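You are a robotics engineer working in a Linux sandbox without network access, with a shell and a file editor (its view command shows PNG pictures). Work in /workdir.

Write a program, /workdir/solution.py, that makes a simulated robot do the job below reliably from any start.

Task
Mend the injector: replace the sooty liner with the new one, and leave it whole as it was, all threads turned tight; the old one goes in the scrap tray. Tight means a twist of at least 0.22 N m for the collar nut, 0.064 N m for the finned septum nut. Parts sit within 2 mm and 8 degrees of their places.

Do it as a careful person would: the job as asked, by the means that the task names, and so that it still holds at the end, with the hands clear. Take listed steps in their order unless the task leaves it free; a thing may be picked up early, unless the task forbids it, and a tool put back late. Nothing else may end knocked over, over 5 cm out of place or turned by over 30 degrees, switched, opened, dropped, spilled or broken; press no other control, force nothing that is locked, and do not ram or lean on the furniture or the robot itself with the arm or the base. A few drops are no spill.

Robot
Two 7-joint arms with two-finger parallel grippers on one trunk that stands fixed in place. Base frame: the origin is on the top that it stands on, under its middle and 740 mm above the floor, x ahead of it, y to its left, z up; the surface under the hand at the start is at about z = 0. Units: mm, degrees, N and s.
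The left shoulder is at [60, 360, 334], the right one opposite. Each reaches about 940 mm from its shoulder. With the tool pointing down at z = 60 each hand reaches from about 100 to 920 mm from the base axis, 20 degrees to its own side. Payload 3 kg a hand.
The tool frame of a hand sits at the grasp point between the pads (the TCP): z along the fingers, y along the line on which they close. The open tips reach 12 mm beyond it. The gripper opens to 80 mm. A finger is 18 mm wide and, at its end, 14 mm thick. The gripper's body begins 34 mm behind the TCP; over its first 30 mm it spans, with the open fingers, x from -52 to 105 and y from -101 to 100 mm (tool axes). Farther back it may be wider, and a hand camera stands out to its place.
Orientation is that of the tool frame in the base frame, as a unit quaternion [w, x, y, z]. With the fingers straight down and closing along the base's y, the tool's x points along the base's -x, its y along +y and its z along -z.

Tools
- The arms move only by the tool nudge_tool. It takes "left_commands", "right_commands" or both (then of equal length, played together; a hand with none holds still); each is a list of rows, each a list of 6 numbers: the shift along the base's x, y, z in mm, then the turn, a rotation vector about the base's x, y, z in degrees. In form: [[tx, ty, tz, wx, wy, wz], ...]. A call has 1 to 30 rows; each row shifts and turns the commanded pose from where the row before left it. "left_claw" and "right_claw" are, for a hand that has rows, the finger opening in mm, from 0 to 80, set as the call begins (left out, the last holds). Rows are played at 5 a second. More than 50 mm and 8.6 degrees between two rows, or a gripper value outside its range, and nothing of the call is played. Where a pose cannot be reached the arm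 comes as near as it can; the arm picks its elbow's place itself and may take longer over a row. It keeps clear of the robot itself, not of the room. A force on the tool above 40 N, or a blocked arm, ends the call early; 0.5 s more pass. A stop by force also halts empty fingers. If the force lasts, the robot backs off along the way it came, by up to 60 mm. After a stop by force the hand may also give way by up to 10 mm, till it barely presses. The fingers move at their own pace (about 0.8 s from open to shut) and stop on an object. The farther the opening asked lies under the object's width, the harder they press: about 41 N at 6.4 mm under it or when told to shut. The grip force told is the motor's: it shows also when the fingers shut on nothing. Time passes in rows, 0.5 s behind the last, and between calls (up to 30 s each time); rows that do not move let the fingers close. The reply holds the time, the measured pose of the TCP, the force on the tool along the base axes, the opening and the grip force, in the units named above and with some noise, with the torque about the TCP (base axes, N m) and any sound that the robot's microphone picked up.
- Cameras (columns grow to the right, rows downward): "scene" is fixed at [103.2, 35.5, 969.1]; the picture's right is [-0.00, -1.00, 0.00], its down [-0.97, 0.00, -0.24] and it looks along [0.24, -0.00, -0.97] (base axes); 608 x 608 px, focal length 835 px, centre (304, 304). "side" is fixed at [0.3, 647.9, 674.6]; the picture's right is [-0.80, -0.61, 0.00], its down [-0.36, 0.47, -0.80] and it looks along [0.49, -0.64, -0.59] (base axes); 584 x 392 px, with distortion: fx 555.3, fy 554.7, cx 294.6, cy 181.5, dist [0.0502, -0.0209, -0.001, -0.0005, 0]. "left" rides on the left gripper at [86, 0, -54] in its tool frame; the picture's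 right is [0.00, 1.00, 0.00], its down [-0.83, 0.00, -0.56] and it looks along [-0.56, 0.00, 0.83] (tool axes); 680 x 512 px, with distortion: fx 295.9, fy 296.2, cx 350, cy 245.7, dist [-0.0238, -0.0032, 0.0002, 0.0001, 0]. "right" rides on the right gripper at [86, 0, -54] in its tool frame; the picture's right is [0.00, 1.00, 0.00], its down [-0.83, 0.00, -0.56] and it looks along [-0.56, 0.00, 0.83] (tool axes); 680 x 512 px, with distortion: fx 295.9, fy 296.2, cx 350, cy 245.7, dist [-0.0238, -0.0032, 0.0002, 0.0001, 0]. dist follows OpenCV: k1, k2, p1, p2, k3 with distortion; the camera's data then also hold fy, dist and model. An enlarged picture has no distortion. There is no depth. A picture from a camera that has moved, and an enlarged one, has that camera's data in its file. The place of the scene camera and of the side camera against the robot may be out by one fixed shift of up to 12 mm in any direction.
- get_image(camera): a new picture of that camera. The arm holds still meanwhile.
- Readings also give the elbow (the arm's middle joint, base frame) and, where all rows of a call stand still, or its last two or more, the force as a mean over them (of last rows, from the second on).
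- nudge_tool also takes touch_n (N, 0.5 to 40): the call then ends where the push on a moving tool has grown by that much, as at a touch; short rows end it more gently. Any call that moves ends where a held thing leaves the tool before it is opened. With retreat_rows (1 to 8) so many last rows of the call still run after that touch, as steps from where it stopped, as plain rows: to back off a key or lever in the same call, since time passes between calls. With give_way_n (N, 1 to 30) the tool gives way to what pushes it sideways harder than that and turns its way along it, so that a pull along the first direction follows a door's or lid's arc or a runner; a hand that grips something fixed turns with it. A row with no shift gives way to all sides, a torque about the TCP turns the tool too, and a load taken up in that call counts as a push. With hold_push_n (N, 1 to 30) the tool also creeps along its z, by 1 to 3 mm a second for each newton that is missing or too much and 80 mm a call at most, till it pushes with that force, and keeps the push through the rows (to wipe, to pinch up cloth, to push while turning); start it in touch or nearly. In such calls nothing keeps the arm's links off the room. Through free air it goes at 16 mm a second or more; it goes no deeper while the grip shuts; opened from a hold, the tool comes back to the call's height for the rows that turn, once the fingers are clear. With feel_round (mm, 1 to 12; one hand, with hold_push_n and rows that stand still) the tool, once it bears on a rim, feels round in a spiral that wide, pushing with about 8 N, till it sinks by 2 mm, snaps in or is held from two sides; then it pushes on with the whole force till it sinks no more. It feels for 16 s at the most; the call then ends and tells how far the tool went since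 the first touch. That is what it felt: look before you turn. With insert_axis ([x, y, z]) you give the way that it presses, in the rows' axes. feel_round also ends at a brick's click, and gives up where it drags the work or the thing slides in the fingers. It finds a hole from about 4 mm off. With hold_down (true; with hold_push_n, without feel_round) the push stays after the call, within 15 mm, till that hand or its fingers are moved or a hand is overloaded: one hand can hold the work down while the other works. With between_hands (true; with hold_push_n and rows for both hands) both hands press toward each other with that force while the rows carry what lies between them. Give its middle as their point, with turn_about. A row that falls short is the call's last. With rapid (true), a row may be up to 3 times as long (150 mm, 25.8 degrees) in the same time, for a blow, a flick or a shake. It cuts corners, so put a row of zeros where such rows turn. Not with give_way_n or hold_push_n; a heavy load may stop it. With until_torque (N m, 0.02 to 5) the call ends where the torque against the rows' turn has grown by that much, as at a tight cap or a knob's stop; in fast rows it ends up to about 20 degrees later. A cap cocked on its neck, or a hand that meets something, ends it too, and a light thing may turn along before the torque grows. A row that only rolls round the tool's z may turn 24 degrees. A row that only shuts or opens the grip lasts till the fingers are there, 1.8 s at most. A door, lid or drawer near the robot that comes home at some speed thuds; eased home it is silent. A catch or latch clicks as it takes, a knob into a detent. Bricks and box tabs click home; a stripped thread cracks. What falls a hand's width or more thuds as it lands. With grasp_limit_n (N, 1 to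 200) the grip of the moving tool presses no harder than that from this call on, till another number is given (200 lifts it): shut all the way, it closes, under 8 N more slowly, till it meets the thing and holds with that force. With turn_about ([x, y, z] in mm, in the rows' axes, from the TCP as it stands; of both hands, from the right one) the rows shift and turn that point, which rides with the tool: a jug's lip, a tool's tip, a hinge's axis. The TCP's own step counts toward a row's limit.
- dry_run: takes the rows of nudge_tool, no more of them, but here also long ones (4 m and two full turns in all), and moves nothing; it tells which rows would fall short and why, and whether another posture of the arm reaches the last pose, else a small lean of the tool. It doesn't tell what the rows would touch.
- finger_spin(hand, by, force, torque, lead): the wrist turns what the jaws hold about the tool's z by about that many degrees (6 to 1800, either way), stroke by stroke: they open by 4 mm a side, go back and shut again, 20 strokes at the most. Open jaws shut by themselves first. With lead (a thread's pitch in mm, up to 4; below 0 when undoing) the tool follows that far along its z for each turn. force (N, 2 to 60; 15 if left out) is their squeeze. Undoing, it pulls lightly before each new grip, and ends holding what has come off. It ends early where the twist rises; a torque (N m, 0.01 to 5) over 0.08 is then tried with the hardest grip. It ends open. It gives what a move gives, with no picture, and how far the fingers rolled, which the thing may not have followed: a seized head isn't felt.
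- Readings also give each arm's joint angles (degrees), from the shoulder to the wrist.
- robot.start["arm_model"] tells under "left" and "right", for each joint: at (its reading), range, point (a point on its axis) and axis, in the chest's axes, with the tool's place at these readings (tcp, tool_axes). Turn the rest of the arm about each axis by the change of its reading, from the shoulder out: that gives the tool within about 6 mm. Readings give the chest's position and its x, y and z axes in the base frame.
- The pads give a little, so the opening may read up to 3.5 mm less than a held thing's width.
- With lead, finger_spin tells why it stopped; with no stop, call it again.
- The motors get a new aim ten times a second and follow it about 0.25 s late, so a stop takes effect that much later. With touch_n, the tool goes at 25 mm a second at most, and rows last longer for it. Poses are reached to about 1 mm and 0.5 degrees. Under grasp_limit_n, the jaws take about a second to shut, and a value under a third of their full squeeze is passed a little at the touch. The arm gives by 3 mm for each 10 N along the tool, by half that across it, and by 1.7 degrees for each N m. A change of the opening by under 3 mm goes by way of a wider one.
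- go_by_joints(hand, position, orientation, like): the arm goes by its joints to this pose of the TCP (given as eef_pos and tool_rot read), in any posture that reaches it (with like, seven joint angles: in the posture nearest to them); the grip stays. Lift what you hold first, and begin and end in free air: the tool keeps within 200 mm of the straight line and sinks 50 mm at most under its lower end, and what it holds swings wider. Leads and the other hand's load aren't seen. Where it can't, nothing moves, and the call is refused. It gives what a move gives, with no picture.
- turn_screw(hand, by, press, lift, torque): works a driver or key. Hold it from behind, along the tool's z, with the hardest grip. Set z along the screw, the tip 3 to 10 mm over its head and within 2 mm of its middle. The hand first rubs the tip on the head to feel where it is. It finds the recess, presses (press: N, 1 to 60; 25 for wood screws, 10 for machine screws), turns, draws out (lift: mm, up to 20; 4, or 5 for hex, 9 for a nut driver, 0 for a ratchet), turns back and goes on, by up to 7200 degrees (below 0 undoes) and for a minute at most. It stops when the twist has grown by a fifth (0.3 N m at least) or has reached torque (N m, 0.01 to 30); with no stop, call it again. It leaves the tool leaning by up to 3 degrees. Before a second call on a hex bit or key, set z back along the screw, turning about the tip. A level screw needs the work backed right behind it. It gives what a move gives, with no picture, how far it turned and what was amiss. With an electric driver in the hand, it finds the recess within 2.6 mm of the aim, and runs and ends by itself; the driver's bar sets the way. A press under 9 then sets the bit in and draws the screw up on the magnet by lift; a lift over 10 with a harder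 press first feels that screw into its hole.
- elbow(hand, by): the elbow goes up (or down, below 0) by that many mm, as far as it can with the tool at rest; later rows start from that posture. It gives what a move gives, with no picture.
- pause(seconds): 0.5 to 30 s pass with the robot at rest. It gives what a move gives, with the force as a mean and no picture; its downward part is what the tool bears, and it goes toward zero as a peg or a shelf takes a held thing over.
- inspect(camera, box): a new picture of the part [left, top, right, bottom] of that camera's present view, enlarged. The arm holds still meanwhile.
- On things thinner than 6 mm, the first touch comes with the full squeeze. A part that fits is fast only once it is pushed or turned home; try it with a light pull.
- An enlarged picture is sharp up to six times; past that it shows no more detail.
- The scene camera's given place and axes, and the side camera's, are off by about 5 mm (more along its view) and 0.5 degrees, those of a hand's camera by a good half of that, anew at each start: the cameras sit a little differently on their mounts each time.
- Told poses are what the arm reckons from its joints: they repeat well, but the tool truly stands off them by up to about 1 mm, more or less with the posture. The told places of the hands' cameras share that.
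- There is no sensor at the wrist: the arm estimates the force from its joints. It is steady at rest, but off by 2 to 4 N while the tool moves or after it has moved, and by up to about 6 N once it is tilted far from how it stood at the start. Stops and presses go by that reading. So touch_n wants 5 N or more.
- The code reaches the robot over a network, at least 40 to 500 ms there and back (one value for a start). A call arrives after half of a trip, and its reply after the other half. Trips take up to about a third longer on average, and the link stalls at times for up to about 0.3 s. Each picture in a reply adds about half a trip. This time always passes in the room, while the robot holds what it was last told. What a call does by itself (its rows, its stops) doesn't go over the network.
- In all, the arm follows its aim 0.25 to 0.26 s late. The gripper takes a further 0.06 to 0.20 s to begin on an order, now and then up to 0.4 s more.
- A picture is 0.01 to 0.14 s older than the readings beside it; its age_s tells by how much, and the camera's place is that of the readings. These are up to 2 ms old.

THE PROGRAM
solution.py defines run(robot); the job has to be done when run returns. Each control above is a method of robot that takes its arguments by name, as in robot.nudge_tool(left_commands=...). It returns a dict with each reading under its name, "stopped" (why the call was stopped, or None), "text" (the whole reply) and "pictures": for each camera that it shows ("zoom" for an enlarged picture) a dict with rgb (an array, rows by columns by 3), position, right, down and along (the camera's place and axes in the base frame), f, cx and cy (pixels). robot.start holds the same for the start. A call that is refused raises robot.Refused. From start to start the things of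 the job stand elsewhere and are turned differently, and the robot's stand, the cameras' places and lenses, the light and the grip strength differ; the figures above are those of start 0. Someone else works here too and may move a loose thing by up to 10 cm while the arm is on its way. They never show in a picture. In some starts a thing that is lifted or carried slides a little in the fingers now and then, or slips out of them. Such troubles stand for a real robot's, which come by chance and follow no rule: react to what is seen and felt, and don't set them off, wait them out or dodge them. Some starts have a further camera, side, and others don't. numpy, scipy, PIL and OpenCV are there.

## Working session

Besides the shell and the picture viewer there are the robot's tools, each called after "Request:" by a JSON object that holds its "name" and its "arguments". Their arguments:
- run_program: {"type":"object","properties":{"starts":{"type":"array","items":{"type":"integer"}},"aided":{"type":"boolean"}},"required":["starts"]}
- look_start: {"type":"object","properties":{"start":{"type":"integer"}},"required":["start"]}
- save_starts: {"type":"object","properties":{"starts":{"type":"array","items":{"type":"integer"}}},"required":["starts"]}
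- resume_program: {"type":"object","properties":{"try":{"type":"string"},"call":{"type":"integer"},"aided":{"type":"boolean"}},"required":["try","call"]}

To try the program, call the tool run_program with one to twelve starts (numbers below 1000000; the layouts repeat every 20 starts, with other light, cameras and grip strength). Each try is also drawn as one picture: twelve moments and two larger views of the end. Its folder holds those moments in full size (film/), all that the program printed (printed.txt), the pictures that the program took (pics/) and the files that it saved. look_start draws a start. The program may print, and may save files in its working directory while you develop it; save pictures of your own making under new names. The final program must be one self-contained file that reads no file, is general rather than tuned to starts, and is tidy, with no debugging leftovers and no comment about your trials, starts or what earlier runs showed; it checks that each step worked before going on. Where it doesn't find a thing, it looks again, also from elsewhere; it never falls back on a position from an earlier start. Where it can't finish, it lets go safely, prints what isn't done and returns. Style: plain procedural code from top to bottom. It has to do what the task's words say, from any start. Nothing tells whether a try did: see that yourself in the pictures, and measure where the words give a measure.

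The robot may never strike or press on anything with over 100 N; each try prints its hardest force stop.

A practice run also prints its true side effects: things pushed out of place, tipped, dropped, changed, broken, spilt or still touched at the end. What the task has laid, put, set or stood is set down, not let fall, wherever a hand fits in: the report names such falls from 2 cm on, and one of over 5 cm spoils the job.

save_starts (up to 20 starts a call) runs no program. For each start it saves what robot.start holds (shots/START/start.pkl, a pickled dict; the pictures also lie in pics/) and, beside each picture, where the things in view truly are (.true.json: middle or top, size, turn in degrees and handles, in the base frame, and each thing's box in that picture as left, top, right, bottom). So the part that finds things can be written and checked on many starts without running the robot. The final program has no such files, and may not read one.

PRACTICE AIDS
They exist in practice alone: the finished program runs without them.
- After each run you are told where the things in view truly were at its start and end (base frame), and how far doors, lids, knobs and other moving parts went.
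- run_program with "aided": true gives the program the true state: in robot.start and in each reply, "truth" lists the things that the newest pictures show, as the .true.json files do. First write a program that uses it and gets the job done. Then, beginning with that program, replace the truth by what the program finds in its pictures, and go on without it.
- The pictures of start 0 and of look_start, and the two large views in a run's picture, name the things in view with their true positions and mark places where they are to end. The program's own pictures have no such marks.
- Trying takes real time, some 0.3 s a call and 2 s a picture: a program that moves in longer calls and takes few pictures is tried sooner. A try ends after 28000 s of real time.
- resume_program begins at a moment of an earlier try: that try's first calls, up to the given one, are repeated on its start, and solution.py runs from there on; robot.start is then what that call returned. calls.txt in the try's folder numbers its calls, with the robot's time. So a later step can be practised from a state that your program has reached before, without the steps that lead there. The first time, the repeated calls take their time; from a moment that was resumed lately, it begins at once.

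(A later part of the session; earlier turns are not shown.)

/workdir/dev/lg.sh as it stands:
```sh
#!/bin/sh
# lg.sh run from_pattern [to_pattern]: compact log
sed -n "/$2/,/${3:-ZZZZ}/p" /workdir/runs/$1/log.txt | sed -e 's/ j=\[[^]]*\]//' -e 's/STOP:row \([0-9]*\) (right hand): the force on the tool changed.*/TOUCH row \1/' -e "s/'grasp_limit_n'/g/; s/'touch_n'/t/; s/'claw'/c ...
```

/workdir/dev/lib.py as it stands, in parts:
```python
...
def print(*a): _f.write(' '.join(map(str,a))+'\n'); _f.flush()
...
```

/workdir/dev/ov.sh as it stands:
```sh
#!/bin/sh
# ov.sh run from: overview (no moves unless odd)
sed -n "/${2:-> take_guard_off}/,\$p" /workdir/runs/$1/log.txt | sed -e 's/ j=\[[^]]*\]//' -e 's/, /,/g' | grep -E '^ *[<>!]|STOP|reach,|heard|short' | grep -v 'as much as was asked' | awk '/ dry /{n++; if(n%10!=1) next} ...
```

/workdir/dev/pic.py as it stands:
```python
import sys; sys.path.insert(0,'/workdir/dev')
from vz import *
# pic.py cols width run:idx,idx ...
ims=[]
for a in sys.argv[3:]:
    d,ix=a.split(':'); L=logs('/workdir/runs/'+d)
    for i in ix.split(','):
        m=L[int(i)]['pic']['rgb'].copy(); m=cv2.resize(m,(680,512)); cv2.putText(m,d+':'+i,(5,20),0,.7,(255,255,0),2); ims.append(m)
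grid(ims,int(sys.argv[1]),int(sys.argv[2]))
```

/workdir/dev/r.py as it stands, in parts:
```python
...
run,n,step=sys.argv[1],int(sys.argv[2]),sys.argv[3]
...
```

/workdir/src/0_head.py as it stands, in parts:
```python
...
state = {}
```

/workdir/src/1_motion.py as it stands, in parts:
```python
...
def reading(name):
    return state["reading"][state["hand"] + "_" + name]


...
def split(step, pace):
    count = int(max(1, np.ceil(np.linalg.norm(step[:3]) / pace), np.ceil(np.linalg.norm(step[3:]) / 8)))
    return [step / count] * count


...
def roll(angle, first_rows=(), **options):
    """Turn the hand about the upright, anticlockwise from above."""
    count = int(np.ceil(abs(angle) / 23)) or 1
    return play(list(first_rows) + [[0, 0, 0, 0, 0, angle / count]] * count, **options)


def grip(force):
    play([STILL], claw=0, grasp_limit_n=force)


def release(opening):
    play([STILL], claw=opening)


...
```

```bash
cd /workdir && grep -n -B3 -A7 -E "> take \[" runs/030_start533/log.txt | sed -e 's/, /,/g' | cut -c1-330 | sed -n 24,70p
```

```text
--
263-      #133 dry every row is in reach
264-      < best_grip (([370.0,275.0],29.00,90.00,0),([328.35,-157.5],29.00,150.00,0),([318.35,-117.5],29.00,150.00,0),([391.65,262.5],29.00,30.00,0)) arr -10 = ([370.0,275.0],29.00,90.00,0)
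265-      #134 t=160.8 r [-2.1,-49.9,-0.4,204.5] -> p=[368.0,235.0,215.3] y=-91.1 j=[25,37,46,96,-30,60,-189] F=[-1.9,0.5,-1.5] Tz=-0.12 o=79.7 g=0.1  
266:      > take [367.73,234.96] 29.38 268.90 50 25
267-       #135 t=162.4 r [-0.3,-0.0,0.0,0.0]{'claw': 70} -> p=[366.9,235.5,215.1] y=-91.5 j=[25,37,46,96,-30,60,-188] F=[-1.4,-0.2,-1.7] Tz=-0.21 o=70.7 g=0.0  
268-       #136 t=169.2 r [0.7,-0.4,-149.8,0.3]{'touch_n': 6} -> p=[366.6,235.5,64.6] y=-91.5 j=[30,50,37,96,-40,48,-183] F=[0.0,-0.1,-0.6] Tz=0.02 o=70.7 g=0.0  
269-       #137 t=171.2 r [0.1,-0.1,-30.0,0.1]{'touch_n': 6} -> p=[367.4,235.4,34.2] y=-91.5 j=[32,54,35,95,-41,46,-182] F=[-1.1,0.0,0.0] Tz=0.04 o=70.7 g=0.3  
270-       #138 t=172.2 r [0.3,-0.4,-2.8,0.4]{'touch_n': 6} -> p=[367.5,235.3,32.5] y=-90.9 j=[31,54,36,95,-41,45,-183] F=[-0.4,-0.7,-0.8] Tz=0.02 o=70.7 g=0.1  
271-       #139 t=173.2 r [0.2,-0.3,-3.1,-0.2]{'touch_n': 6} -> p=[367.4,234.6,29.3] y=-90.9 j=[32,54,35,95,-42,44,-183] F=[-0.8,-0.9,-1.4] Tz=-0.03 o=70.7 g=0.0  
272-       #140 t=175.0 r [0.0,0.0,0.0,0.0]{'grasp_limit_n': 25,'claw': 0} -> p=[367.7,234.8,29.1] y=-90.9 j=[32,54,35,95,-42,45,-183] F=[-0.4,0.2,-0.6] Tz=0.04 o=50.2 g=22.1  
273-      < take = True
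--
360-      #184 dry every row is in reach
361-      < best_grip (([370.0,275.0],29.00,90.00,0),([328.35,-157.5],29.00,150.00,0),([318.35,-117.5],29.00,150.00,0),([391.65,262.5],29.00,30.00,0)) arr -10 = ([370.0,275.0],29.00,90.00,0)
362-      #185 t=224.6 r [-1.5,-51.6,0.4,205.5] -> p=[368.7,222.3,215.0] y=-91.0 j=[21,36,49,98,-31,60,-188] F=[-1.3,0.0,-1.3] Tz=-0.06 o=79.9 g=0.0  
363:      > take [368.06,223.23] 28.68 269.26 50 25
364-       #186 t=226.1 r [-0.6,0.9,0.0,0.2]{'claw': 70} -> p=[368.0,223.7,214.8] y=-90.8 j=[22,36,48,98,-31,60,-188] F=[-1.7,0.0,-1.3] Tz=0.13 o=70.7 g=0.1  
365-       #187 t=232.9 r [0.1,-0.4,-146.0,0.1]{'touch_n': 6} -> p=[367.5,223.7,68.0] y=-90.8 j=[28,50,39,99,-41,47,-183] F=[-1.6,0.5,-0.6] Tz=0.24 o=70.7 g=0.0  
366-       #188 t=235.2 r [0.0,-0.1,-34.1,0.0]{'touch_n': 6} -> p=[368.0,223.9,33.3] y=-90.8 j=[29,53,37,97,-43,45,-182] F=[-1.1,0.4,-0.9] Tz=0.19 o=70.7 g=0.1  
367-       #189 t=236.1 r [0.1,-0.7,-2.6,0.1]{'touch_n': 6} -> p=[368.2,223.3,30.5] y=-90.8 j=[29,54,37,97,-44,45,-182] F=[-0.9,0.0,-0.7] Tz=0.19 o=70.7 g=0.0  
368-       #190 t=237.1 r [-0.1,-0.1,-1.8,0.1]{'touch_n': 6} -> p=[367.5,222.8,29.7] y=-90.9 j=[29,54,37,98,-44,44,-182] F=[-1.0,0.1,-1.0] Tz=0.03 o=70.7 g=0.0  
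369-       #191 t=239.4 r [0.0,0.0,0.0,0.0]{'grasp_limit_n': 25,'claw': 0} -> p=[367.4,222.6,29.0] y=-90.9 j=[29,54,37,98,-44,44,-182] F=[-1.2,0.0,-0.7] Tz=-0.11 o=50.3 g=20.8  
370-      < take = True
--
421-      #220 dry every row is in reach
422-      < best_grip (([322.0,-100.0],65,0,-45),([320.39,-94.0],65,30,-45),([316.0,-89.61],65,60,-45),([310.0,-88.0],65,90,-45)) arr 3 = ([350.39,-136.0],65,330,-45)
423-      #221 t=281.4 r [-1.1,-4.3,-0.6,25.2] -> p=[368.0,270.0,214.9] y=88.8 j=[49,35,18,88,-12,59,-18] F=[-0.4,-0.8,-0.8] Tz=-0.22 o=80.1 g=0.0  
424:      > take [368.06,270.45] 29.41 89.25 50 25
425-       #222 t=283.6 r [0.1,0.5,0.0,0.4]{'claw': 70} -> p=[368.2,269.9,214.9] y=89.2 j=[64,65,11,31,-20,111,-21] F=[-0.1,-0.1,-0.1] Tz=0.06 o=70.2 g=0.1  
426-       #223 t=290.4 r [-0.1,0.5,-149.6,0.1]{'touch_n': 6} -> p=[368.1,269.9,64.8] y=88.9 j=[64,79,10,27,-20,102,-19] F=[-1.3,0.4,0.2] Tz=0.24 o=70.2 g=0.1  
427-       #224 t=292.7 r [-0.0,0.1,-29.9,0.0]{'touch_n': 6} -> p=[366.7,268.5,40.2] y=88.9 j=[68,82,-1,25,-10,100,-21] F=[-1.6,0.2,0.5] Tz=0.26 o=70.2 g=0.0  ['right hand out of reach,approached as far as the arm can: row 6 (row 6: the arm is stretched; short by 6.0 mm and 0.0 degrees)']
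428-       #225 t=293.8 r [0,0,0,0]{'hand': 'right','by': 200} -> p=[366.7,268.3,40.2] y=89.1 j=[68,81,-1,27,-9,100,-21] F=[-1.2,0.2,0.2] Tz=0.27 o=70.2 g=0.0  ['right hand out of reach,approached as far as the arm can: row 1']
429-       #226 t=295.5 r [1.4,2.2,-4.8,0.2]{'touch_n': 6} -> p=[367.6,267.9,35.2] y=89.6 j=[68,82,-2,26,-9,100,-22] F=[-1.6,0.1,-0.1] Tz=0.26 o=70.2 g=0.1  
430-       #227 t=296.5 r [0.5,2.6,-3.8,-0.3]{'touch_n': 6} -> p=[367.5,267.8,35.0] y=89.4 j=[68,82,-2,26,-9,100,-22] F=[-1.7,0.0,-0.2] Tz=0.21 o=70.2 g=0.1  ['right hand out of reach,approached as far as the arm can: row 1 (row 1: the arm is stretched; short by 6.0 mm and 1.0 degrees)']
431-       #228 t=297.6 r [0,0,0,0]{'hand': 'right','by': 200} -> p=[367.4,267.9,35.0] y=89.6 j=[68,81,-2,28,-9,99,-22] F=[-1.0,-0.1,-0.2] Tz=0.18 o=70.2 g=0.1  ['right hand out of reach,approached as far as the arm can: row 1']
--
647-      #334 dry every row is in reach
648-      < best_grip (([350.0,-170.0],29.00,150.00,0),([340.0,220.0],29.00,240.00,0),([340.0,170.0],29.00,90.00,0),([340.0,-130.0],29.00,210.00,0)) arr -30 = ([370.0,250.0],29.00,30.00,0)
649-      #335 t=388.4 r [5.0,-13.5,0.0,5.0] -> p=[395.7,327.5,215.2] y=69.6 j=[45,53,33,62,-27,72,6] F=[-1.4,0.7,-0.9] Tz=0.05 o=80.1 g=0.2  
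650:      > take [395.61,327.37] 29.01 69.70 50 25
651-       #336 t=390.1 r [-0.1,-0.1,0.0,0.1]{'claw': 70} -> p=[395.9,327.6,215.2] y=69.5 j=[44,52,33,63,-27,72,6] F=[-1.6,0.9,-1.3] Tz=0.03 o=71.7 g=0.3  
652-       #337 t=396.9 r [-0.2,-0.2,-146.1,0.2]{'touch_n': 6} -> p=[395.8,327.5,68.6] y=69.9 j=[45,64,30,64,-32,60,7] F=[-1.2,-0.8,-0.7] Tz=0.07 o=70.2 g=0.1  
653-       #338 t=399.0 r [-0.1,-0.0,-34.1,0.0]{'touch_n': 6} -> p=[396.1,327.2,45.4] y=69.8 j=[46,66,29,63,-32,58,7] F=[-1.6,-1.0,0.1] Tz=-0.1 o=70.2 g=0.1 STOP:row 7 (right hand): the force on the tool changed by as much as was asked; the  
654-       #339 t=400.0 r [0.0,0.0,0.0,0.0]{'claw': 70} -> p=[396.1,327.3,45.7] y=69.8 j=[46,66,29,63,-32,58,7] F=[-1.6,-0.7,-0.6] Tz=-0.09 o=70.2 g=0.0  
655-      < take = False
656-      #340 t=402.2 r [0.0,0.0,169.3,0.0] -> p=[395.8,327.1,214.6] y=69.9 j=[44,52,33,63,-27,72,5] F=[-0.8,-0.4,-1.3] Tz=-0.09 o=70.2 g=0.0  
```

```bash
cd /workdir && ls runs/030_start529 runs/030_start529/film; grep -n "pic[0-9]" runs/030_start529/log.txt | head -40; grep -n "pic[0-9]" runs/030_start537/log.txt | head -60; N=60 dev/ov.sh 030_start537
```

```text
runs/030_start529:
calls.txt
film
film.png
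log.pkl
log.txt
pics
printed.txt
solution.py
states.pkl

runs/030_start529/film:
00_0s.png
01_39s.png
02_75s.png
03_116s.png
04_165s.png
05_231s.png
06_321s.png
07_444s.png
08_610s.png
09_714s.png
10_839s.png
11_942s.png
3:  #1 pic0 scene [0, 0, 608, 608]
12: #7 pic1 right [0, 0, 680, 512]
14: #8 pic2 right [253, 88, 422, 216]
18:  #10 pic3 right [268, 132, 425, 250]
21:  #12 pic4 right [319, 193, 459, 298]
24:  #14 pic5 right [230, 164, 378, 275]
27:  #16 pic6 right [245, 230, 447, 383]
30:  #18 pic7 right [247, 229, 449, 382]
33:  #20 pic8 right [247, 233, 450, 386]
39:#24 pic9 right [0, 0, 680, 512]
41:#25 pic10 right [253, 128, 442, 270]
61: #39 pic11 right [0, 0, 680, 512]
63: #40 pic12 right [253, 132, 439, 272]
68: #42 pic13 right [0, 0, 680, 512]
74:   #45 pic14 right [0, 0, 680, 512]
78:   #47 pic15 right [0, 0, 680, 512]
82:   #49 pic16 right [0, 0, 680, 512]
90:    #53 pic17 right [0, 0, 680, 512]
98:     #55 pic18 right [198, 97, 425, 269]
101:     #57 pic19 right [265, 110, 488, 277]
104:     #59 pic20 right [267, 59, 509, 242]
274:    #110 pic21 left [0, 0, 680, 512]
282:     #112 pic22 left [242, 116, 463, 282]
285:     #114 pic23 left [261, 56, 506, 240]
288:     #116 pic24 left [217, 30, 471, 222]
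470:   #180 pic25 scene [0, 0, 608, 608]
476:    #184 pic26 right [0, 0, 680, 512]
484:     #186 pic27 right [231, 72, 469, 251]
487:     #188 pic28 right [225, 79, 459, 255]
490:     #190 pic29 right [230, 86, 462, 261]
660:    #241 pic30 left [0, 0, 680, 512]
668:     #243 pic31 left [214, 70, 453, 250]
671:     #245 pic32 left [235, 95, 464, 267]
674:     #247 pic33 left [248, 82, 481, 258]
860:   #315 pic34 scene [0, 0, 608, 608]
866:    #319 pic35 right [0, 0, 680, 512]
874:     #321 pic36 right [234, 74, 470, 252]
877:     #323 pic37 right [224, 76, 459, 253]
880:     #325 pic38 right [228, 84, 460, 259]
1054:    #380 pic39 left [0, 0, 680, 512]
3:  #1 pic0 scene [0, 0, 608, 608]
12: #7 pic1 right [0, 0, 680, 512]
14: #8 pic2 right [250, 89, 421, 217]
18:  #10 pic3 right [272, 135, 428, 253]
21:  #12 pic4 right [321, 194, 460, 298]
24:  #14 pic5 right [234, 165, 382, 276]
27:  #16 pic6 right [249, 235, 450, 386]
30:  #18 pic7 right [249, 234, 450, 386]
33:  #20 pic8 right [249, 233, 451, 385]
39:#24 pic9 right [0, 0, 680, 512]
41:#25 pic10 right [259, 132, 446, 273]
61: #39 pic11 right [0, 0, 680, 512]
63: #40 pic12 right [252, 135, 439, 275]
68: #42 pic13 right [0, 0, 680, 512]
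74:   #45 pic14 right [0, 0, 680, 512]
78:   #47 pic15 right [0, 0, 680, 512]
82:   #49 pic16 right [0, 0, 680, 512]
90:    #53 pic17 right [0, 0, 680, 512]
97:   #54 pic18 scene [0, 0, 608, 608]
103:   #59 pic19 scene [0, 0, 608, 608]
105:   #60 pic20 side [0, 0, 584, 392]
109:   #63 pic21 right [0, 0, 680, 512]
112:   #65 pic22 right [0, 0, 680, 512]
118:    #69 pic23 right [0, 0, 680, 512]
130: #73 pic24 right [0, 0, 680, 512]
132: #74 pic25 right [254, 138, 439, 277]
137: #76 pic26 right [0, 0, 680, 512]
143:   #79 pic27 right [0, 0, 680, 512]
147:   #81 pic28 right [0, 0, 680, 512]
151:   #83 pic29 right [0, 0, 680, 512]
159:    #87 pic30 right [0, 0, 680, 512]
166:   #88 pic31 scene [0, 0, 608, 608]
172:   #93 pic32 scene [0, 0, 608, 608]
174:   #94 pic33 side [0, 0, 584, 392]
178:   #97 pic34 right [0, 0, 680, 512]
181:   #99 pic35 right [0, 0, 680, 512]
187:    #103 pic36 right [0, 0, 680, 512]
199: #107 pic37 right [0, 0, 680, 512]
201: #108 pic38 right [254, 136, 441, 277]
206: #110 pic39 right [0, 0, 680, 512]
212:   #113 pic40 right [0, 0, 680, 512]
216:   #115 pic41 right [0, 0, 680, 512]
220:   #117 pic42 right [0, 0, 680, 512]
228:    #121 pic43 right [0, 0, 680, 512]
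235:   #122 pic44 scene [0, 0, 608, 608]
241:   #127 pic45 scene [0, 0, 608, 608]
243:   #128 pic46 side [0, 0, 584, 392]
247:   #131 pic47 right [0, 0, 680, 512]
250:   #133 pic48 right [0, 0, 680, 512]
256:    #137 pic49 right [0, 0, 680, 512]
268: #141 pic50 right [0, 0, 680, 512]
270: #142 pic51 right [254, 134, 441, 274]
275: #144 pic52 right [0, 0, 680, 512]
281:   #147 pic53 right [0, 0, 680, 512]
285:   #149 pic54 right [0, 0, 680, 512]
289:   #151 pic55 right [0, 0, 680, 512]
297:    #155 pic56 right [0, 0, 680, 512]
304:   #156 pic57 scene [0, 0, 608, 608]
310:   #161 pic58 scene [0, 0, 608, 608]
312:   #162 pic59 side [0, 0, 584, 392]
> take_guard_off
 < find_plate view injector [328.0,76.0] 150 = ([329.0,75.0],48.00)
 < find_opening view nut [329.0,75.0] 131 15 = [328.65,76.09]
 > choose_spot guard
 < choose_spot = ([210.0,120.0],22.65)
 < guard_shows view [328.65,76.09] = False
 > fetch guard 207
  > find_parked guard
   < find_opening view guard [243.0,107.3] 74 130 = None
   < find_opening view guard [243.0,107.3] 88 130 = None
   < find_opening view guard [243.0,107.3] 74 130 = None
   < find_opening view guard [243.0,107.3] 88 130 = None
   < find_opening view guard [243.0,107.3] 74 130 = None
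   < find_opening view guard [243.0,107.3] 88 130 = None
  > recover_guard
   > stand_guard_up [243.0,107.3]
    < find_opening view upturned guard [243.0,107.3] 74 90 = None
    < find_opening view upturned guard [243.0,107.3] 88 90 = None
    < find_opening view guard [243.0,107.3] 74 90 = None
    < find_opening view guard [243.0,107.3] 88 90 = None
    < find_plate view guard [243.0,107.3] 100 = None
   < stand_guard_up = absent
   < find_plate view guard [300.0,0.0] 600 = None
   < find_plate view guard [300.0,0.0] 600 = None
   < find_plate view guard [300.0,0.0] 600 = None
   < find_plate view guard [300.0,0.0] 600 = None
   < find_plate view guard [300.0,0.0] 600 = ([269.0,103.0],162.00)
   > stand_guard_up [269.0,103.0]
    < find_opening view upturned guard [269.0,103.0] 74 90 = None
    < find_opening view upturned guard [269.0,103.0] 88 90 = None
    < find_opening view guard [269.0,103.0] 74 90 = None
    < find_opening view guard [269.0,103.0] 88 90 = None
    < find_plate view guard [269.0,103.0] 100 = None
   < stand_guard_up = absent
  < recover_guard = False
 < fetch = False
 < find_plate view injector [329.0,75.0] 150 = ([330.0,75.0],48.00)
 < find_opening view nut [330.0,75.0] 131 15 = [328.76,75.95]
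 > choose_spot guard
 < choose_spot = ([410.0,230.0],9.32)
 < guard_shows view [328.76,75.95] = False
 > fetch guard 207
  > find_parked guard
   < find_opening view guard [269.6,103.5] 74 130 = None
   < find_opening view guard [269.6,103.5] 88 130 = None
   < find_opening view guard [269.6,103.5] 74 130 = None
   < find_opening view guard [269.6,103.5] 88 130 = None
   < find_opening view guard [269.6,103.5] 74 130 = None
   < find_opening view guard [269.6,103.5] 88 130 = None
  > recover_guard
   > stand_guard_up [269.6,103.5]
    < find_opening view upturned guard [269.6,103.5] 74 90 = None
    < find_opening view upturned guard [269.6,103.5] 88 90 = None
    < find_opening view guard [269.6,103.5] 74 90 = None
    < find_opening view guard [269.6,103.5] 88 90 = None
    < find_plate view guard [269.6,103.5] 100 = None
   < stand_guard_up = absent
   < find_plate view guard [300.0,0.0] 600 = None
   < find_plate view guard [300.0,0.0] 600 = None
   < find_plate view guard [300.0,0.0] 600 = None
```

```bash
cd /workdir && python3 dev/pic.py 3 600 030_start529:17,25,21 030_start537:17,19,22
```

```text
(no output)
```

View /workdir/pics/a.png

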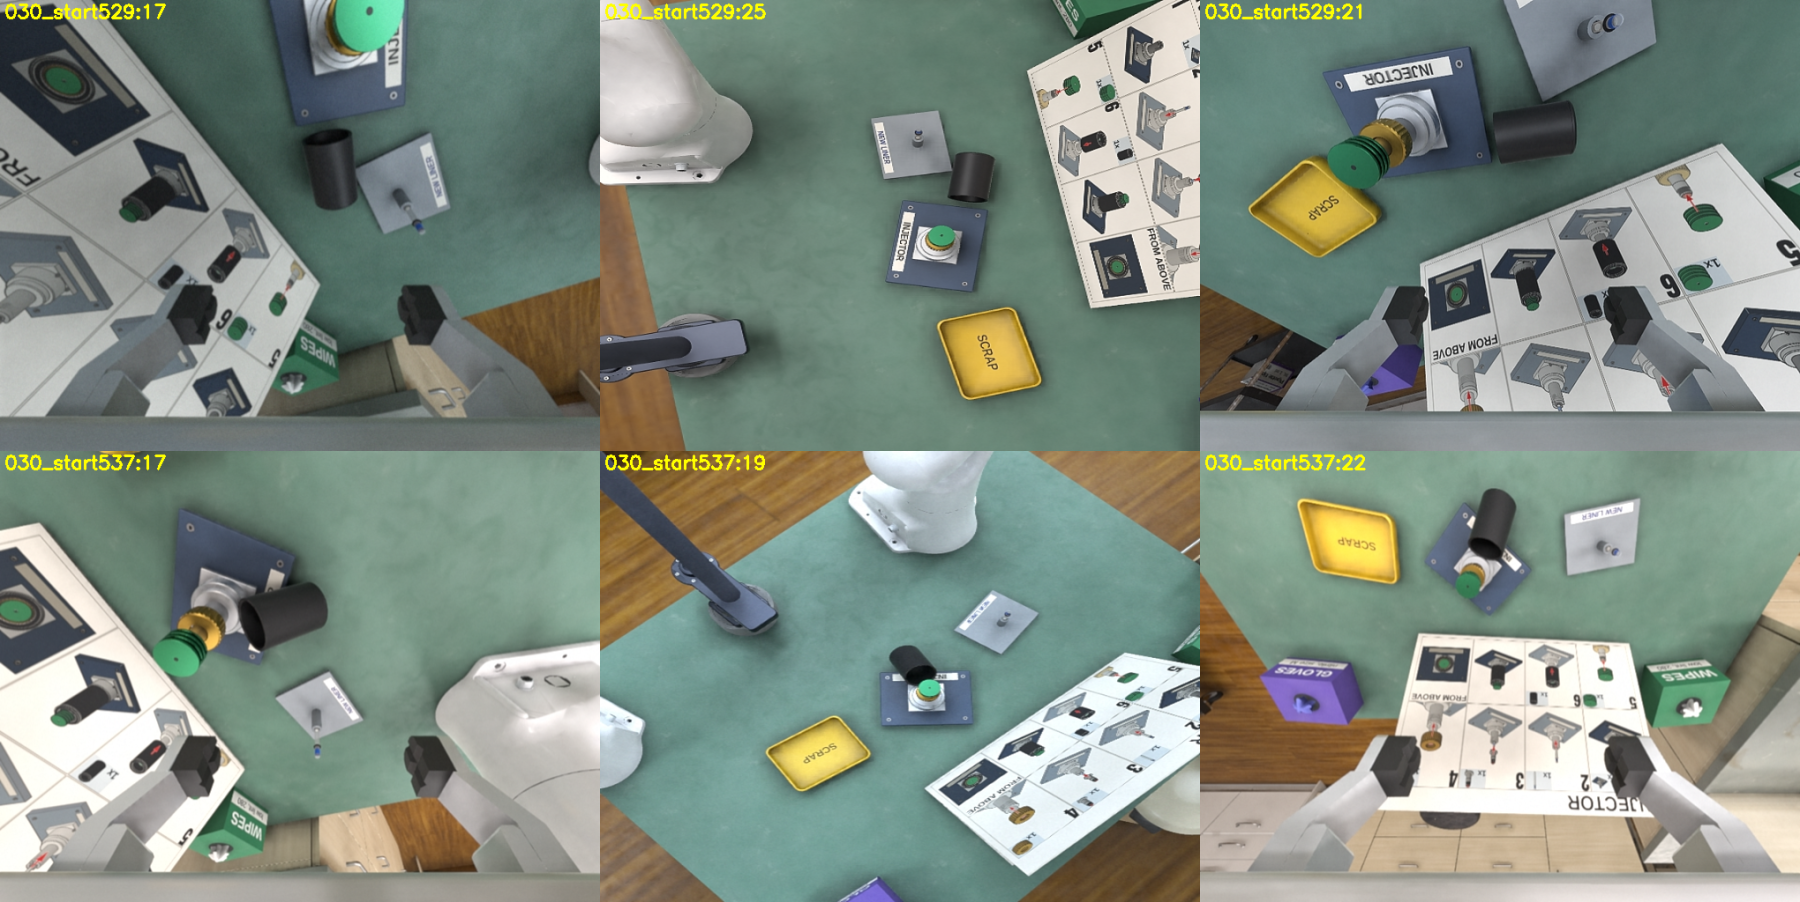

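```bash
cd /workdir && grep -n -A3 "> take_guard_off" runs/022_start400/log.txt | cut -c1-100; grep -n -A3 "> take_guard_off" runs/022_start408/log.txt | cut -c1-100; python3 dev/r.py 022_start400 23 take_guard_off
```

```text
40:> take_guard_off
41- #24 t=30.0 r [0.0, 0.0, 31.4, 0.0] -> p=[385.6, 112.6, 189.8] y=55.3 j=[34, 16, 21, 121, -9, 44,
42- #25 t=31.1 r [17.4, 27.1, 1.2, 0.3] -> p=[403.4, 139.7, 191.9] y=55.3 j=[36, 21, 21, 114, -10, 4
43- #26 pic10 right [0, 0, 680, 512]
37:> take_guard_off
38- #22 t=23.5 r [0.0, 0.0, 31.6, 0.0] -> p=[285.9, 64.5, 191.1] y=61.8 j=[33, 2, 29, 140, -2, 38, 2
39- #23 t=24.3 r [15.2, 28.0, -0.1, 0.2] -> p=[301.2, 92.6, 190.7] y=61.7 j=[33, 7, 29, 134, -6, 40,
40- #24 pic9 right [0, 0, 680, 512]
resume 022_start400 23
```

Request:
{"name": "resume_program", "arguments": {"try": "022_start400", "call": 23}}

```text
start 400: the program ran to its end; ended at 436 s after 222 calls; force stops 0; side effects: none; picture: runs/031_start400/film.png
truly, at the start (base frame, mm): injector base middle [385.0, 111.0, 42.0], turned -110.0 degrees; liner middle [348.0, 290.0, 47.0], turned -90.0 degrees; injector head middle [385.0, 111.0, 102.0], turned -110.0 degrees; collar nut middle [385.0, 111.0, 83.0], turned -110.0 degrees; finned septum nut middle [385.0, 111.0, 123.0], turned -110.0 degrees; heat guard middle [385.0, 111.0, 77.0], turned -110.0 degrees; scrap tray top [327.0, -129.0, 4.0], turned -74.0 degrees; injector leaflet middle [601.0, 98.0, 133.0], turned -83.0 degrees; purple glove carton middle [630.0, -285.0, 35.0], turned -96.0 degrees; new liner stand middle [340.0, 290.0, 21.0], turned -90.0 degrees; scrap tray middle [327.0, -129.0, 11.0], turned -74.0 degrees; green wipes box middle [630.0, 485.0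, 40.0], turned -82.0 degrees
truly, at the end (base frame, mm): injector base middle [385.0, 111.0, 42.0], turned -112.0 degrees; liner middle [384.0, 111.0, 61.0], turned -103.0 degrees; injector head middle [385.0, 110.0, 102.0], turned -112.0 degrees; collar nut middle [385.0, 111.0, 83.0], turned -103.0 degrees; finned septum nut middle [385.0, 110.0, 123.0], turned -112.0 degrees; heat guard middle [385.0, 111.0, 77.0], turned -110.0 degrees; sooty liner middle [330.0, -126.0, 8.0], turned 13.0 degrees; scrap tray top [328.0, -132.0, 4.0], turned -74.0 degrees; injector leaflet middle [601.0, 98.0, 133.0], turned -83.0 degrees; new liner stand middle [341.0, 289.0, 21.0], turned -90.0 degrees; scrap tray middle [328.0, -132.0, 11.0], turned -74.0 degrees; green wipes box middle [630.0, 485.0, 40.0], turned -82.0 degrees
truly, parts that move: white mailer right inner wall turns from 90 (shut) to 0 (open) degrees: 0 at the start, 0 to 0 on the way, 0 at the end
The injector is mended.
```

```bash
cd /workdir && W=200 dev/lg.sh 031_start400 "> park guard" "< park" | head -30; python3 dev/r.py 022_start408 21 take_guard_off
```

```text
 > park guard [250.0,90.0] 42.11
  > set_down [250.0,90.0] 64 42.11 50 74
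   #36 t=47.1 [-135.0,-20.4,0.0,-13.2] -> p=[248.8,90.3,206.5] y=42.1 F=[1.0,0.8,-0.3] Tz=-0.01 o=50.6 g=22.8  
   #37 t=49.2 [1.2,-0.3,-107.5,0.0] -> p=[250.5,90.6,99.6] y=42.1 F=[0.2,-0.4,-0.1] Tz=0.14 o=50.6 g=22.7  
   #38 t=51.8 [-0.5,-0.6,-49.6,0.0]{t: 6} -> p=[250.2,89.8,64.4] y=42.1 F=[0.6,0.8,-0.2] Tz=-0.03 o=50.6 g=22.5 TOUCH row 9
   #39 t=53.0 [0.0,0.0,0.0,0.0]{c: 75} -> p=[250.2,89.8,64.3] y=42.1 F=[0.2,-0.3,-0.4] Tz=-0.05 o=74.6 g=0.1  
   #40 t=54.3 [0.0,0.0,28.7,0.0] -> p=[250.1,89.6,93.4] y=42.1 F=[0.6,-0.2,-1.6] Tz=-0.05 o=74.6 g=0.0  
   #41 t=58.1 [0.0,0.0,0.0,0.0]{g: 10,c: 40} -> p=[250.2,89.7,93.1] y=42.1 F=[0.6,-0.3,-1.4] Tz=-0.01 o=41.8 g=0.1  
  < set_down = True
  #42 t=59.9 [0.0,0.0,40.9,0.0] -> p=[249.5,89.4,134.4] y=42.2 F=[0.1,0.6,-1.3] Tz=-0.1 o=41.4 g=0.0  
 < park = True
resume 022_start408 21
```

Request:
{"name": "resume_program", "arguments": {"try": "022_start408", "call": 21}}

```text
start 408: the program ran to its end; ended at 396 s after 242 calls; force stops 0; side effects: none; picture: runs/032_start408/film.png
truly, at the start (base frame, mm): injector base middle [284.0, 65.0, 42.0], turned -150.0 degrees; liner middle [353.0, 262.0, 47.0], turned -63.0 degrees; collar nut middle [284.0, 65.0, 83.0], turned -150.0 degrees; finned septum nut middle [284.0, 65.0, 123.0], turned -150.0 degrees; heat guard middle [284.0, 65.0, 77.0], turned -150.0 degrees; scrap tray top [345.0, -124.0, 4.0], turned -109.0 degrees; green wipes box middle [630.0, 485.0, 40.0], turned -82.0 degrees; injector leaflet middle [621.0, 173.0, 133.0], turned -90.0 degrees; purple glove carton middle [630.0, -285.0, 35.0], turned -96.0 degrees; new liner stand middle [346.0, 259.0, 21.0], turned -63.0 degrees; scrap tray middle [345.0, -124.0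, 11.0], turned -109.0 degrees
truly, at the end (base frame, mm): injector base middle [284.0, 64.0, 42.0], turned -149.0 degrees; liner middle [284.0, 64.0, 61.0], turned -66.0 degrees; collar nut middle [284.0, 64.0, 83.0], turned -140.0 degrees; finned septum nut middle [284.0, 63.0, 123.0], turned -151.0 degrees; heat guard middle [284.0, 64.0, 77.0], turned -150.0 degrees; sooty liner middle [346.0, -122.0, 8.0], turned 165.0 degrees; scrap tray top [344.0, -127.0, 4.0], turned -109.0 degrees; scrap tray middle [344.0, -127.0, 11.0], turned -109.0 degrees; new liner stand middle [346.0, 259.0, 21.0], turned -63.0 degrees; injector leaflet middle [621.0, 173.0, 133.0], turned -90.0 degrees; green wipes box middle [630.0, 485.0, 40.0], turned -82.0 degrees
The injector is mended.
```

```bash
cd /workdir && W=200 dev/lg.sh 032_start408 "> park guard" "< park" | head -30;  W=200 dev/lg.sh 032_start408 "> lay_in_tray" "< lay_in_tray" | head -30; W=200 dev/lg.sh 022_start408 "> park guard" "< park" | head -14
```

```text
 > park guard [420.0,100.0] 101.95
  > set_down [420.0,100.0] 64 101.95 50 74
   #34 t=37.5 [135.4,35.8,0.0,39.8] -> p=[421.1,100.1,206.8] y=102.1 F=[-1.9,-0.7,-0.6] Tz=0.12 o=50.4 g=24.1  
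   #35 t=39.3 [-1.1,-0.1,-107.8,-0.1] -> p=[419.8,100.9,99.3] y=102.0 F=[0.0,-0.3,0.8] Tz=-0.02 o=50.4 g=23.6  
   #36 t=41.7 [0.2,-0.9,-49.3,-0.1]{t: 6} -> p=[419.6,100.1,64.5] y=102.0 F=[-0.9,-1.3,0.8] Tz=0.17 o=50.4 g=24.2 TOUCH row 9
   #37 t=42.7 [0.0,0.0,0.0,0.0]{c: 75} -> p=[419.6,100.1,64.4] y=102.0 F=[-0.8,-0.9,0.2] Tz=0.12 o=75.4 g=0.0  
   #38 t=43.7 [0.0,0.0,28.6,0.0] -> p=[419.0,100.1,93.3] y=102.0 F=[0.1,0.2,-2.4] Tz=0.01 o=75.4 g=0.0  
   #39 t=47.3 [0.0,0.0,0.0,0.0]{g: 10,c: 40} -> p=[419.1,100.3,92.9] y=102.0 F=[0.5,0.1,-2.3] Tz=0.06 o=42.2 g=0.2  
  < set_down = True
  #40 t=48.8 [0.0,0.0,41.1,0.0] -> p=[419.1,100.2,134.3] y=102.0 F=[0.2,-0.6,-1.7] Tz=0.01 o=40.3 g=0.0  
 < park = True
 > lay_in_tray
  #109 t=158.8 [90.4,-164.6,0.0,-22.1] -> p=[374.7,-101.0,189.0] y=39.3 F=[1.3,-0.9,-2.8] Tz=0.04 o=6.0 g=14.9  
  #110 pic9 right [0,0,680,512]
  < find_plate view tray [343.85,-126.14] 150 = ([345.85,-124.14],71.00)
  #111 dry every row is in reach
  #112 t=160.9 [-28.0,-20.8,-6.3,31.5] -> p=[347.0,-121.4,182.6] y=71.1 F=[1.6,1.1,-1.8] Tz=-0.02 o=6.0 g=15.8  
  #113 t=162.3 [-0.3,-0.4,-93.9,0.1] -> p=[346.1,-121.6,88.6] y=71.1 F=[0.7,-1.1,-1.8] Tz=0.12 o=6.0 g=14.9  
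  #114 t=166.9 [10.9,29.9,-51.3,-0.2]{g: 4,t: 15} -> p=[356.7,-91.8,37.8] y=71.0 F=[-0.3,-0.4,0.2] Tz=0.16 o=6.0 g=3.8  
  #115 t=168.1 [0.0,0.0,0.0,0.0]{c: 18} -> p=[356.6,-92.0,37.6] y=71.0 F=[0.0,-0.6,-0.2] Tz=0.22 o=18.0 g=0.0  
  #116 t=168.9 [0.0,0.0,20.0,0.0] -> p=[357.2,-92.2,57.0] y=71.0 F=[-0.1,0.6,-0.8] Tz=0.14 o=18.0 g=0.0  
  #117 t=170.5 [-10.5,-29.6,125.7,-0.0] -> p=[346.3,-122.0,182.9] y=70.9 F=[0.6,-0.7,-3.4] Tz=-0.07 o=18.0 g=0.1  
 < lay_in_tray = True
 > park guard [420.0,100.0] 101.95
  #34 t=38.0 [135.4,36.3,0.0,39.7] -> p=[420.8,100.0,206.1] y=101.9 F=[-1.2,0.1,-2.1] Tz=0.19 o=50.2 g=23.7  
  #35 t=39.9 [-0.8,0.0,-107.1,0.0] -> p=[420.1,100.7,100.0] y=101.8 F=[-0.3,-1.5,-0.3] Tz=0.14 o=50.2 g=23.9  
  #36 t=42.3 [-0.1,-0.7,-42.0,0.2]{t: 6} -> p=[420.0,99.9,64.5] y=101.9 F=[0.3,-0.8,0.4] Tz=-0.02 o=50.2 g=24.0 TOUCH row 9
  #37 t=43.3 [0.0,0.0,0.0,0.0]{c: 75} -> p=[420.0,99.9,64.4] y=101.9 F=[0.2,-0.8,0.2] Tz=0.0 o=75.1 g=0.0  
  #38 t=44.5 [0.0,0.0,69.6,0.0] -> p=[420.5,99.7,134.0] y=101.9 F=[-0.3,-1.0,-1.0] Tz=0.2 o=75.1 g=0.1  
 < park = True
```

```bash
cd /workdir && cat dev/x2.py; W=220 dev/lg.sh 032_start408 "> tighten_collar" "> fit_guard" | tail -42
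```

```text
def spin(**k):
    r=call('finger_spin',hand='right',**k); print(k,[l for l in r['text'].split('\n') if l.startswith(('fingers','stopped','heard'))]); return r
def yaws(tag):
    r=call('inspect',camera='scene',box=[0,0,608,608]) if 0 else state['robot'].get_image(camera='right')
    T={t['name']:t for t in r['truth']}
    print(tag,[(n[:6],T[n].get('yaw')) for n in('injector base','injector head','collar nut','finned septum nut') if n in T])
def st(a,f):
    grip(f); g=reading('gripper_force'); roll(a); h=[l for l in state['reading']['text'].split('\n') if 'heard' in l]; release(44); roll(-a); yaws('%d %.1fN %s'%(a,g,h))
def x2():
    roll(wrap(82-heading())); yaws('start')
    for f in (16,20,24,24,28): st(-30,f)
    rise(126)
    for f in (5,7,9,12): st(30,f)
    st(60,14)
    spin(by=200,force=8,torque=0.08,lead=1.0); release(44); roll(wrap(82-heading())); yaws('spin')
    for f in (7,9,12,16,20,26,34): st(-30,f)
  #184 t=250.0 [0.0,0.0,-1.0,-230.0] -> p=[284.4,64.1,98.3] y=-8.1 F=[-2.5,4.2,0.7] Tz=0.02 o=32.6 g=12.1  
  #185 t=251.4 [0.0,0.0,0.0,0.0]{c: 42} -> p=[284.4,64.1,98.3] y=-8.3 F=[0.2,0.1,0.8] Tz=0.07 o=41.8 g=0.1  
  #186 t=252.2 [0.0,0.0,1.0,0.0] -> p=[285.5,63.1,100.2] y=-8.4 F=[-0.6,0.0,0.1] Tz=0.08 o=41.8 g=0.0  
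 > stroke 62.06 160 -70 12 33 1
  #187 t=255.1 [0.0,0.0,0.0,230.4] -> p=[285.4,64.0,100.4] y=-137.4 F=[0.6,-1.2,-0.2] Tz=0.12 o=41.8 g=0.0  
  #188 t=256.5 [0.0,0.0,0.0,0.0]{g: 12,c: 0} -> p=[284.0,65.0,101.0] y=-137.7 F=[-1.7,2.5,1.0] Tz=0.17 o=33.6 g=9.8  
  #189 t=259.3 [0.0,0.0,-1.0,-230.0] -> p=[284.4,64.1,98.4] y=-7.5 F=[-1.9,3.2,0.3] Tz=0.09 o=33.1 g=8.5  
  #190 t=261.2 [0.0,0.0,0.0,0.0]{c: 42} -> p=[284.5,64.1,98.4] y=-7.7 F=[-0.2,-0.6,0.5] Tz=0.03 o=42.0 g=0.1  
  #191 t=262.0 [0.0,0.0,1.0,0.0] -> p=[285.1,63.2,100.1] y=-7.7 F=[0.0,0.0,-0.6] Tz=0.23 o=42.0 g=0.2  
 > stroke 62.06 160 -70 12 33 0
  #192 t=264.6 [0.0,0.0,0.0,229.7] -> p=[284.8,63.2,100.3] y=-137.5 F=[-0.3,-0.7,-0.4] Tz=0.0 o=42.0 g=0.1  
  #193 t=266.1 [0.0,0.0,0.0,0.0]{g: 12,c: 0} -> p=[283.8,64.5,100.4] y=-137.9 F=[-2.1,2.7,0.7] Tz=0.07 o=33.6 g=10.1  
  #194 t=268.7 [0.0,0.0,0.0,-230.0] -> p=[284.0,64.2,99.0] y=-8.3 F=[-3.4,2.4,-0.6] Tz=0.1 o=33.8 g=10.1  
  #195 t=270.1 [0.0,0.0,0.0,0.0]{c: 42} -> p=[284.1,64.3,99.0] y=-8.4 F=[0.6,-0.3,-1.0] Tz=0.18 o=41.8 g=0.2  
 > stroke 62.06 160 -70 12 33 0
  #196 t=273.0 [0.0,0.0,0.0,230.4] -> p=[285.1,63.3,100.5] y=-137.4 F=[-0.2,0.3,-0.3] Tz=0.33 o=41.8 g=0.0  
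  #197 t=274.4 [0.0,0.0,0.0,0.0]{g: 12,c: 0} -> p=[283.7,64.2,100.6] y=-137.3 F=[-3.6,3.1,0.5] Tz=-0.02 o=33.1 g=12.0  
  #198 t=277.0 [0.0,0.0,0.0,-230.0] -> p=[283.0,64.4,98.9] y=-7.8 F=[-4.8,2.0,0.5] Tz=0.07 o=32.6 g=10.9  
  #199 t=279.0 [0.0,0.0,0.0,0.0]{c: 42} -> p=[283.2,64.4,98.9] y=-7.8 F=[0.6,-2.5,0.2] Tz=0.09 o=46.8 g=0.0  
 > spun_tight 62.06 540 26 0.28 1.30
  #200 t=280.6 [0.0,0.0,0.0,89.9] -> p=[284.9,63.4,100.2] y=82.5 F=[0.5,-0.7,0.0] Tz=-0.04 o=41.5 g=0.0  
  #201 t=306.9 [0,0,0,0]{'hand': 'right','by': 540,'force': 26,'torque': 0.3,'lead': 1.3} -> p=[284.0,63.9,99.2] y=146.0 F=[0.5,-2.1,-0.2] Tz=0.26 o=50.6 g=0.1 STOP:t the wrist rose to the torque asked for ['fingers roll
 < spun_tight = True
 > stroke 62.06 20 -5 30 33
  #202 t=308.1 [0.0,0.0,0.0,-64.0] -> p=[283.9,63.7,99.2] y=81.8 F=[1.0,-0.2,-0.2] Tz=0.27 o=50.6 g=0.1  
  #203 t=309.8 [0.0,0.0,0.0,0.0]{g: 30,c: 0} -> p=[283.6,63.6,99.4] y=81.9 F=[1.8,-1.1,0.2] Tz=0.19 o=32.9 g=30.1  
  #204 t=310.8 [0.0,0.0,0.0,-25.0] -> p=[283.5,64.0,99.1] y=56.6 F=[-0.4,-1.0,0.3] Tz=0.07 o=32.6 g=30.1  
  #205 t=311.8 [0.0,0.0,0.0,0.0]{c: 42} -> p=[283.5,63.9,99.0] y=57.1 F=[-0.6,-0.6,0.2] Tz=-0.03 o=41.5 g=0.1  
> tighten_septum_nut
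 #206 t=312.9 [0.0,0.0,27.0,0.0] -> p=[283.5,64.2,126.5] y=57.1 F=[0.1,-1.2,-0.8] Tz=0.01 o=41.5 g=0.1  
 > spun_tight 62.06 720 8 0.08 1.00
  #207 t=313.9 [0.0,0.0,0.0,24.9] -> p=[283.3,64.4,126.3] y=82.1 F=[0.2,-0.1,-0.7] Tz=0.12 o=41.5 g=0.0  
  #208 t=326.9 [0,0,0,0]{'hand': 'right','by': 720,'force': 8,'torque': 0.1,'lead': 1.0} -> p=[284.3,64.2,126.0] y=79.3 F=[0.7,0.4,-0.1] Tz=-0.13 o=46.6 g=0.0 STOP:t the wrist rose to the torque asked for ['fingers rolle
 < spun_tight = True
 > stroke 62.06 20 -10 13 30
  #209 t=327.7 [0.0,0.0,0.0,2.8] -> p=[284.3,64.3,126.0] y=82.0 F=[-0.1,0.3,0.0] Tz=0.02 o=46.6 g=0.1  
  #210 t=329.5 [0.0,0.0,0.0,0.0]{g: 13,c: 0} -> p=[284.3,64.3,125.9] y=82.0 F=[-0.1,0.3,0.2] Tz=-0.01 o=29.5 g=11.6  
  #211 t=330.5 [0.0,0.0,0.0,-30.0] -> p=[284.6,64.2,125.9] y=52.0 F=[0.8,0.4,-0.7] Tz=0.32 o=29.8 g=11.9  
  #212 t=332.2 [0.0,0.0,0.0,0.0]{c: 42} -> p=[284.6,64.2,125.9] y=52.1 F=[-0.2,0.6,-0.6] Tz=0.22 o=41.5 g=0.1  
 #213 t=333.0 [0.0,0.0,0.0,10.0] -> p=[283.8,64.1,125.7] y=62.3 F=[1.3,-0.4,0.6] Tz=0.17 o=41.5 g=0.1  
 #214 t=334.0 [0.0,0.0,30.3,0.0] -> p=[283.6,63.9,156.9] y=62.0 F=[0.7,0.7,-1.6] Tz=0.11 o=41.5 g=0.0  
> fit_guard
```

```bash
cd /workdir && cat > dev/x7.py <<'EOF'

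def yaws(tag):
    r=state['robot'].get_image(camera='right')
    T={t['name']:t for t in r['truth']}
    print(tag,[(n[:6],T[n].get('yaw')) for n in('injector base','injector head','collar nut','finned septum nut') if n in T])
def st(a,f):
    grip(f); g=reading('gripper_force'); roll(a); tz=reading('ft_torque')[2]; h=[l for l in state['reading']['text'].split('\n') if 'heard' in l]; release(44); roll(-a); yaws('%d %.1fN tz%.2f %s'%(a,g,tz,h))
def x7():
    yaws('start')
    for f in (8,12,15,18,21,24,28): st(20,f)
    st(20,34)
    for f in (6,9,12,15,18,21,24,27,30,34,38): st(-25,f)
EOF
python3 dev/r.py 032_start408 205 '[x7]' dev/x7.py; grep -c . runs/032_start408/calls.txt; sed -n 200,208p runs/032_start408/calls.txt | cut -c1-200
```

```text
resume 032_start408 205
263
200 280.6 s nudge_tool
201 306.9 s finger_spin
202 308.1 s nudge_tool
203 309.8 s nudge_tool
204 310.8 s nudge_tool
205 311.8 s nudge_tool
206 312.9 s nudge_tool
207 313.9 s nudge_tool
208 326.9 s finger_spin
```

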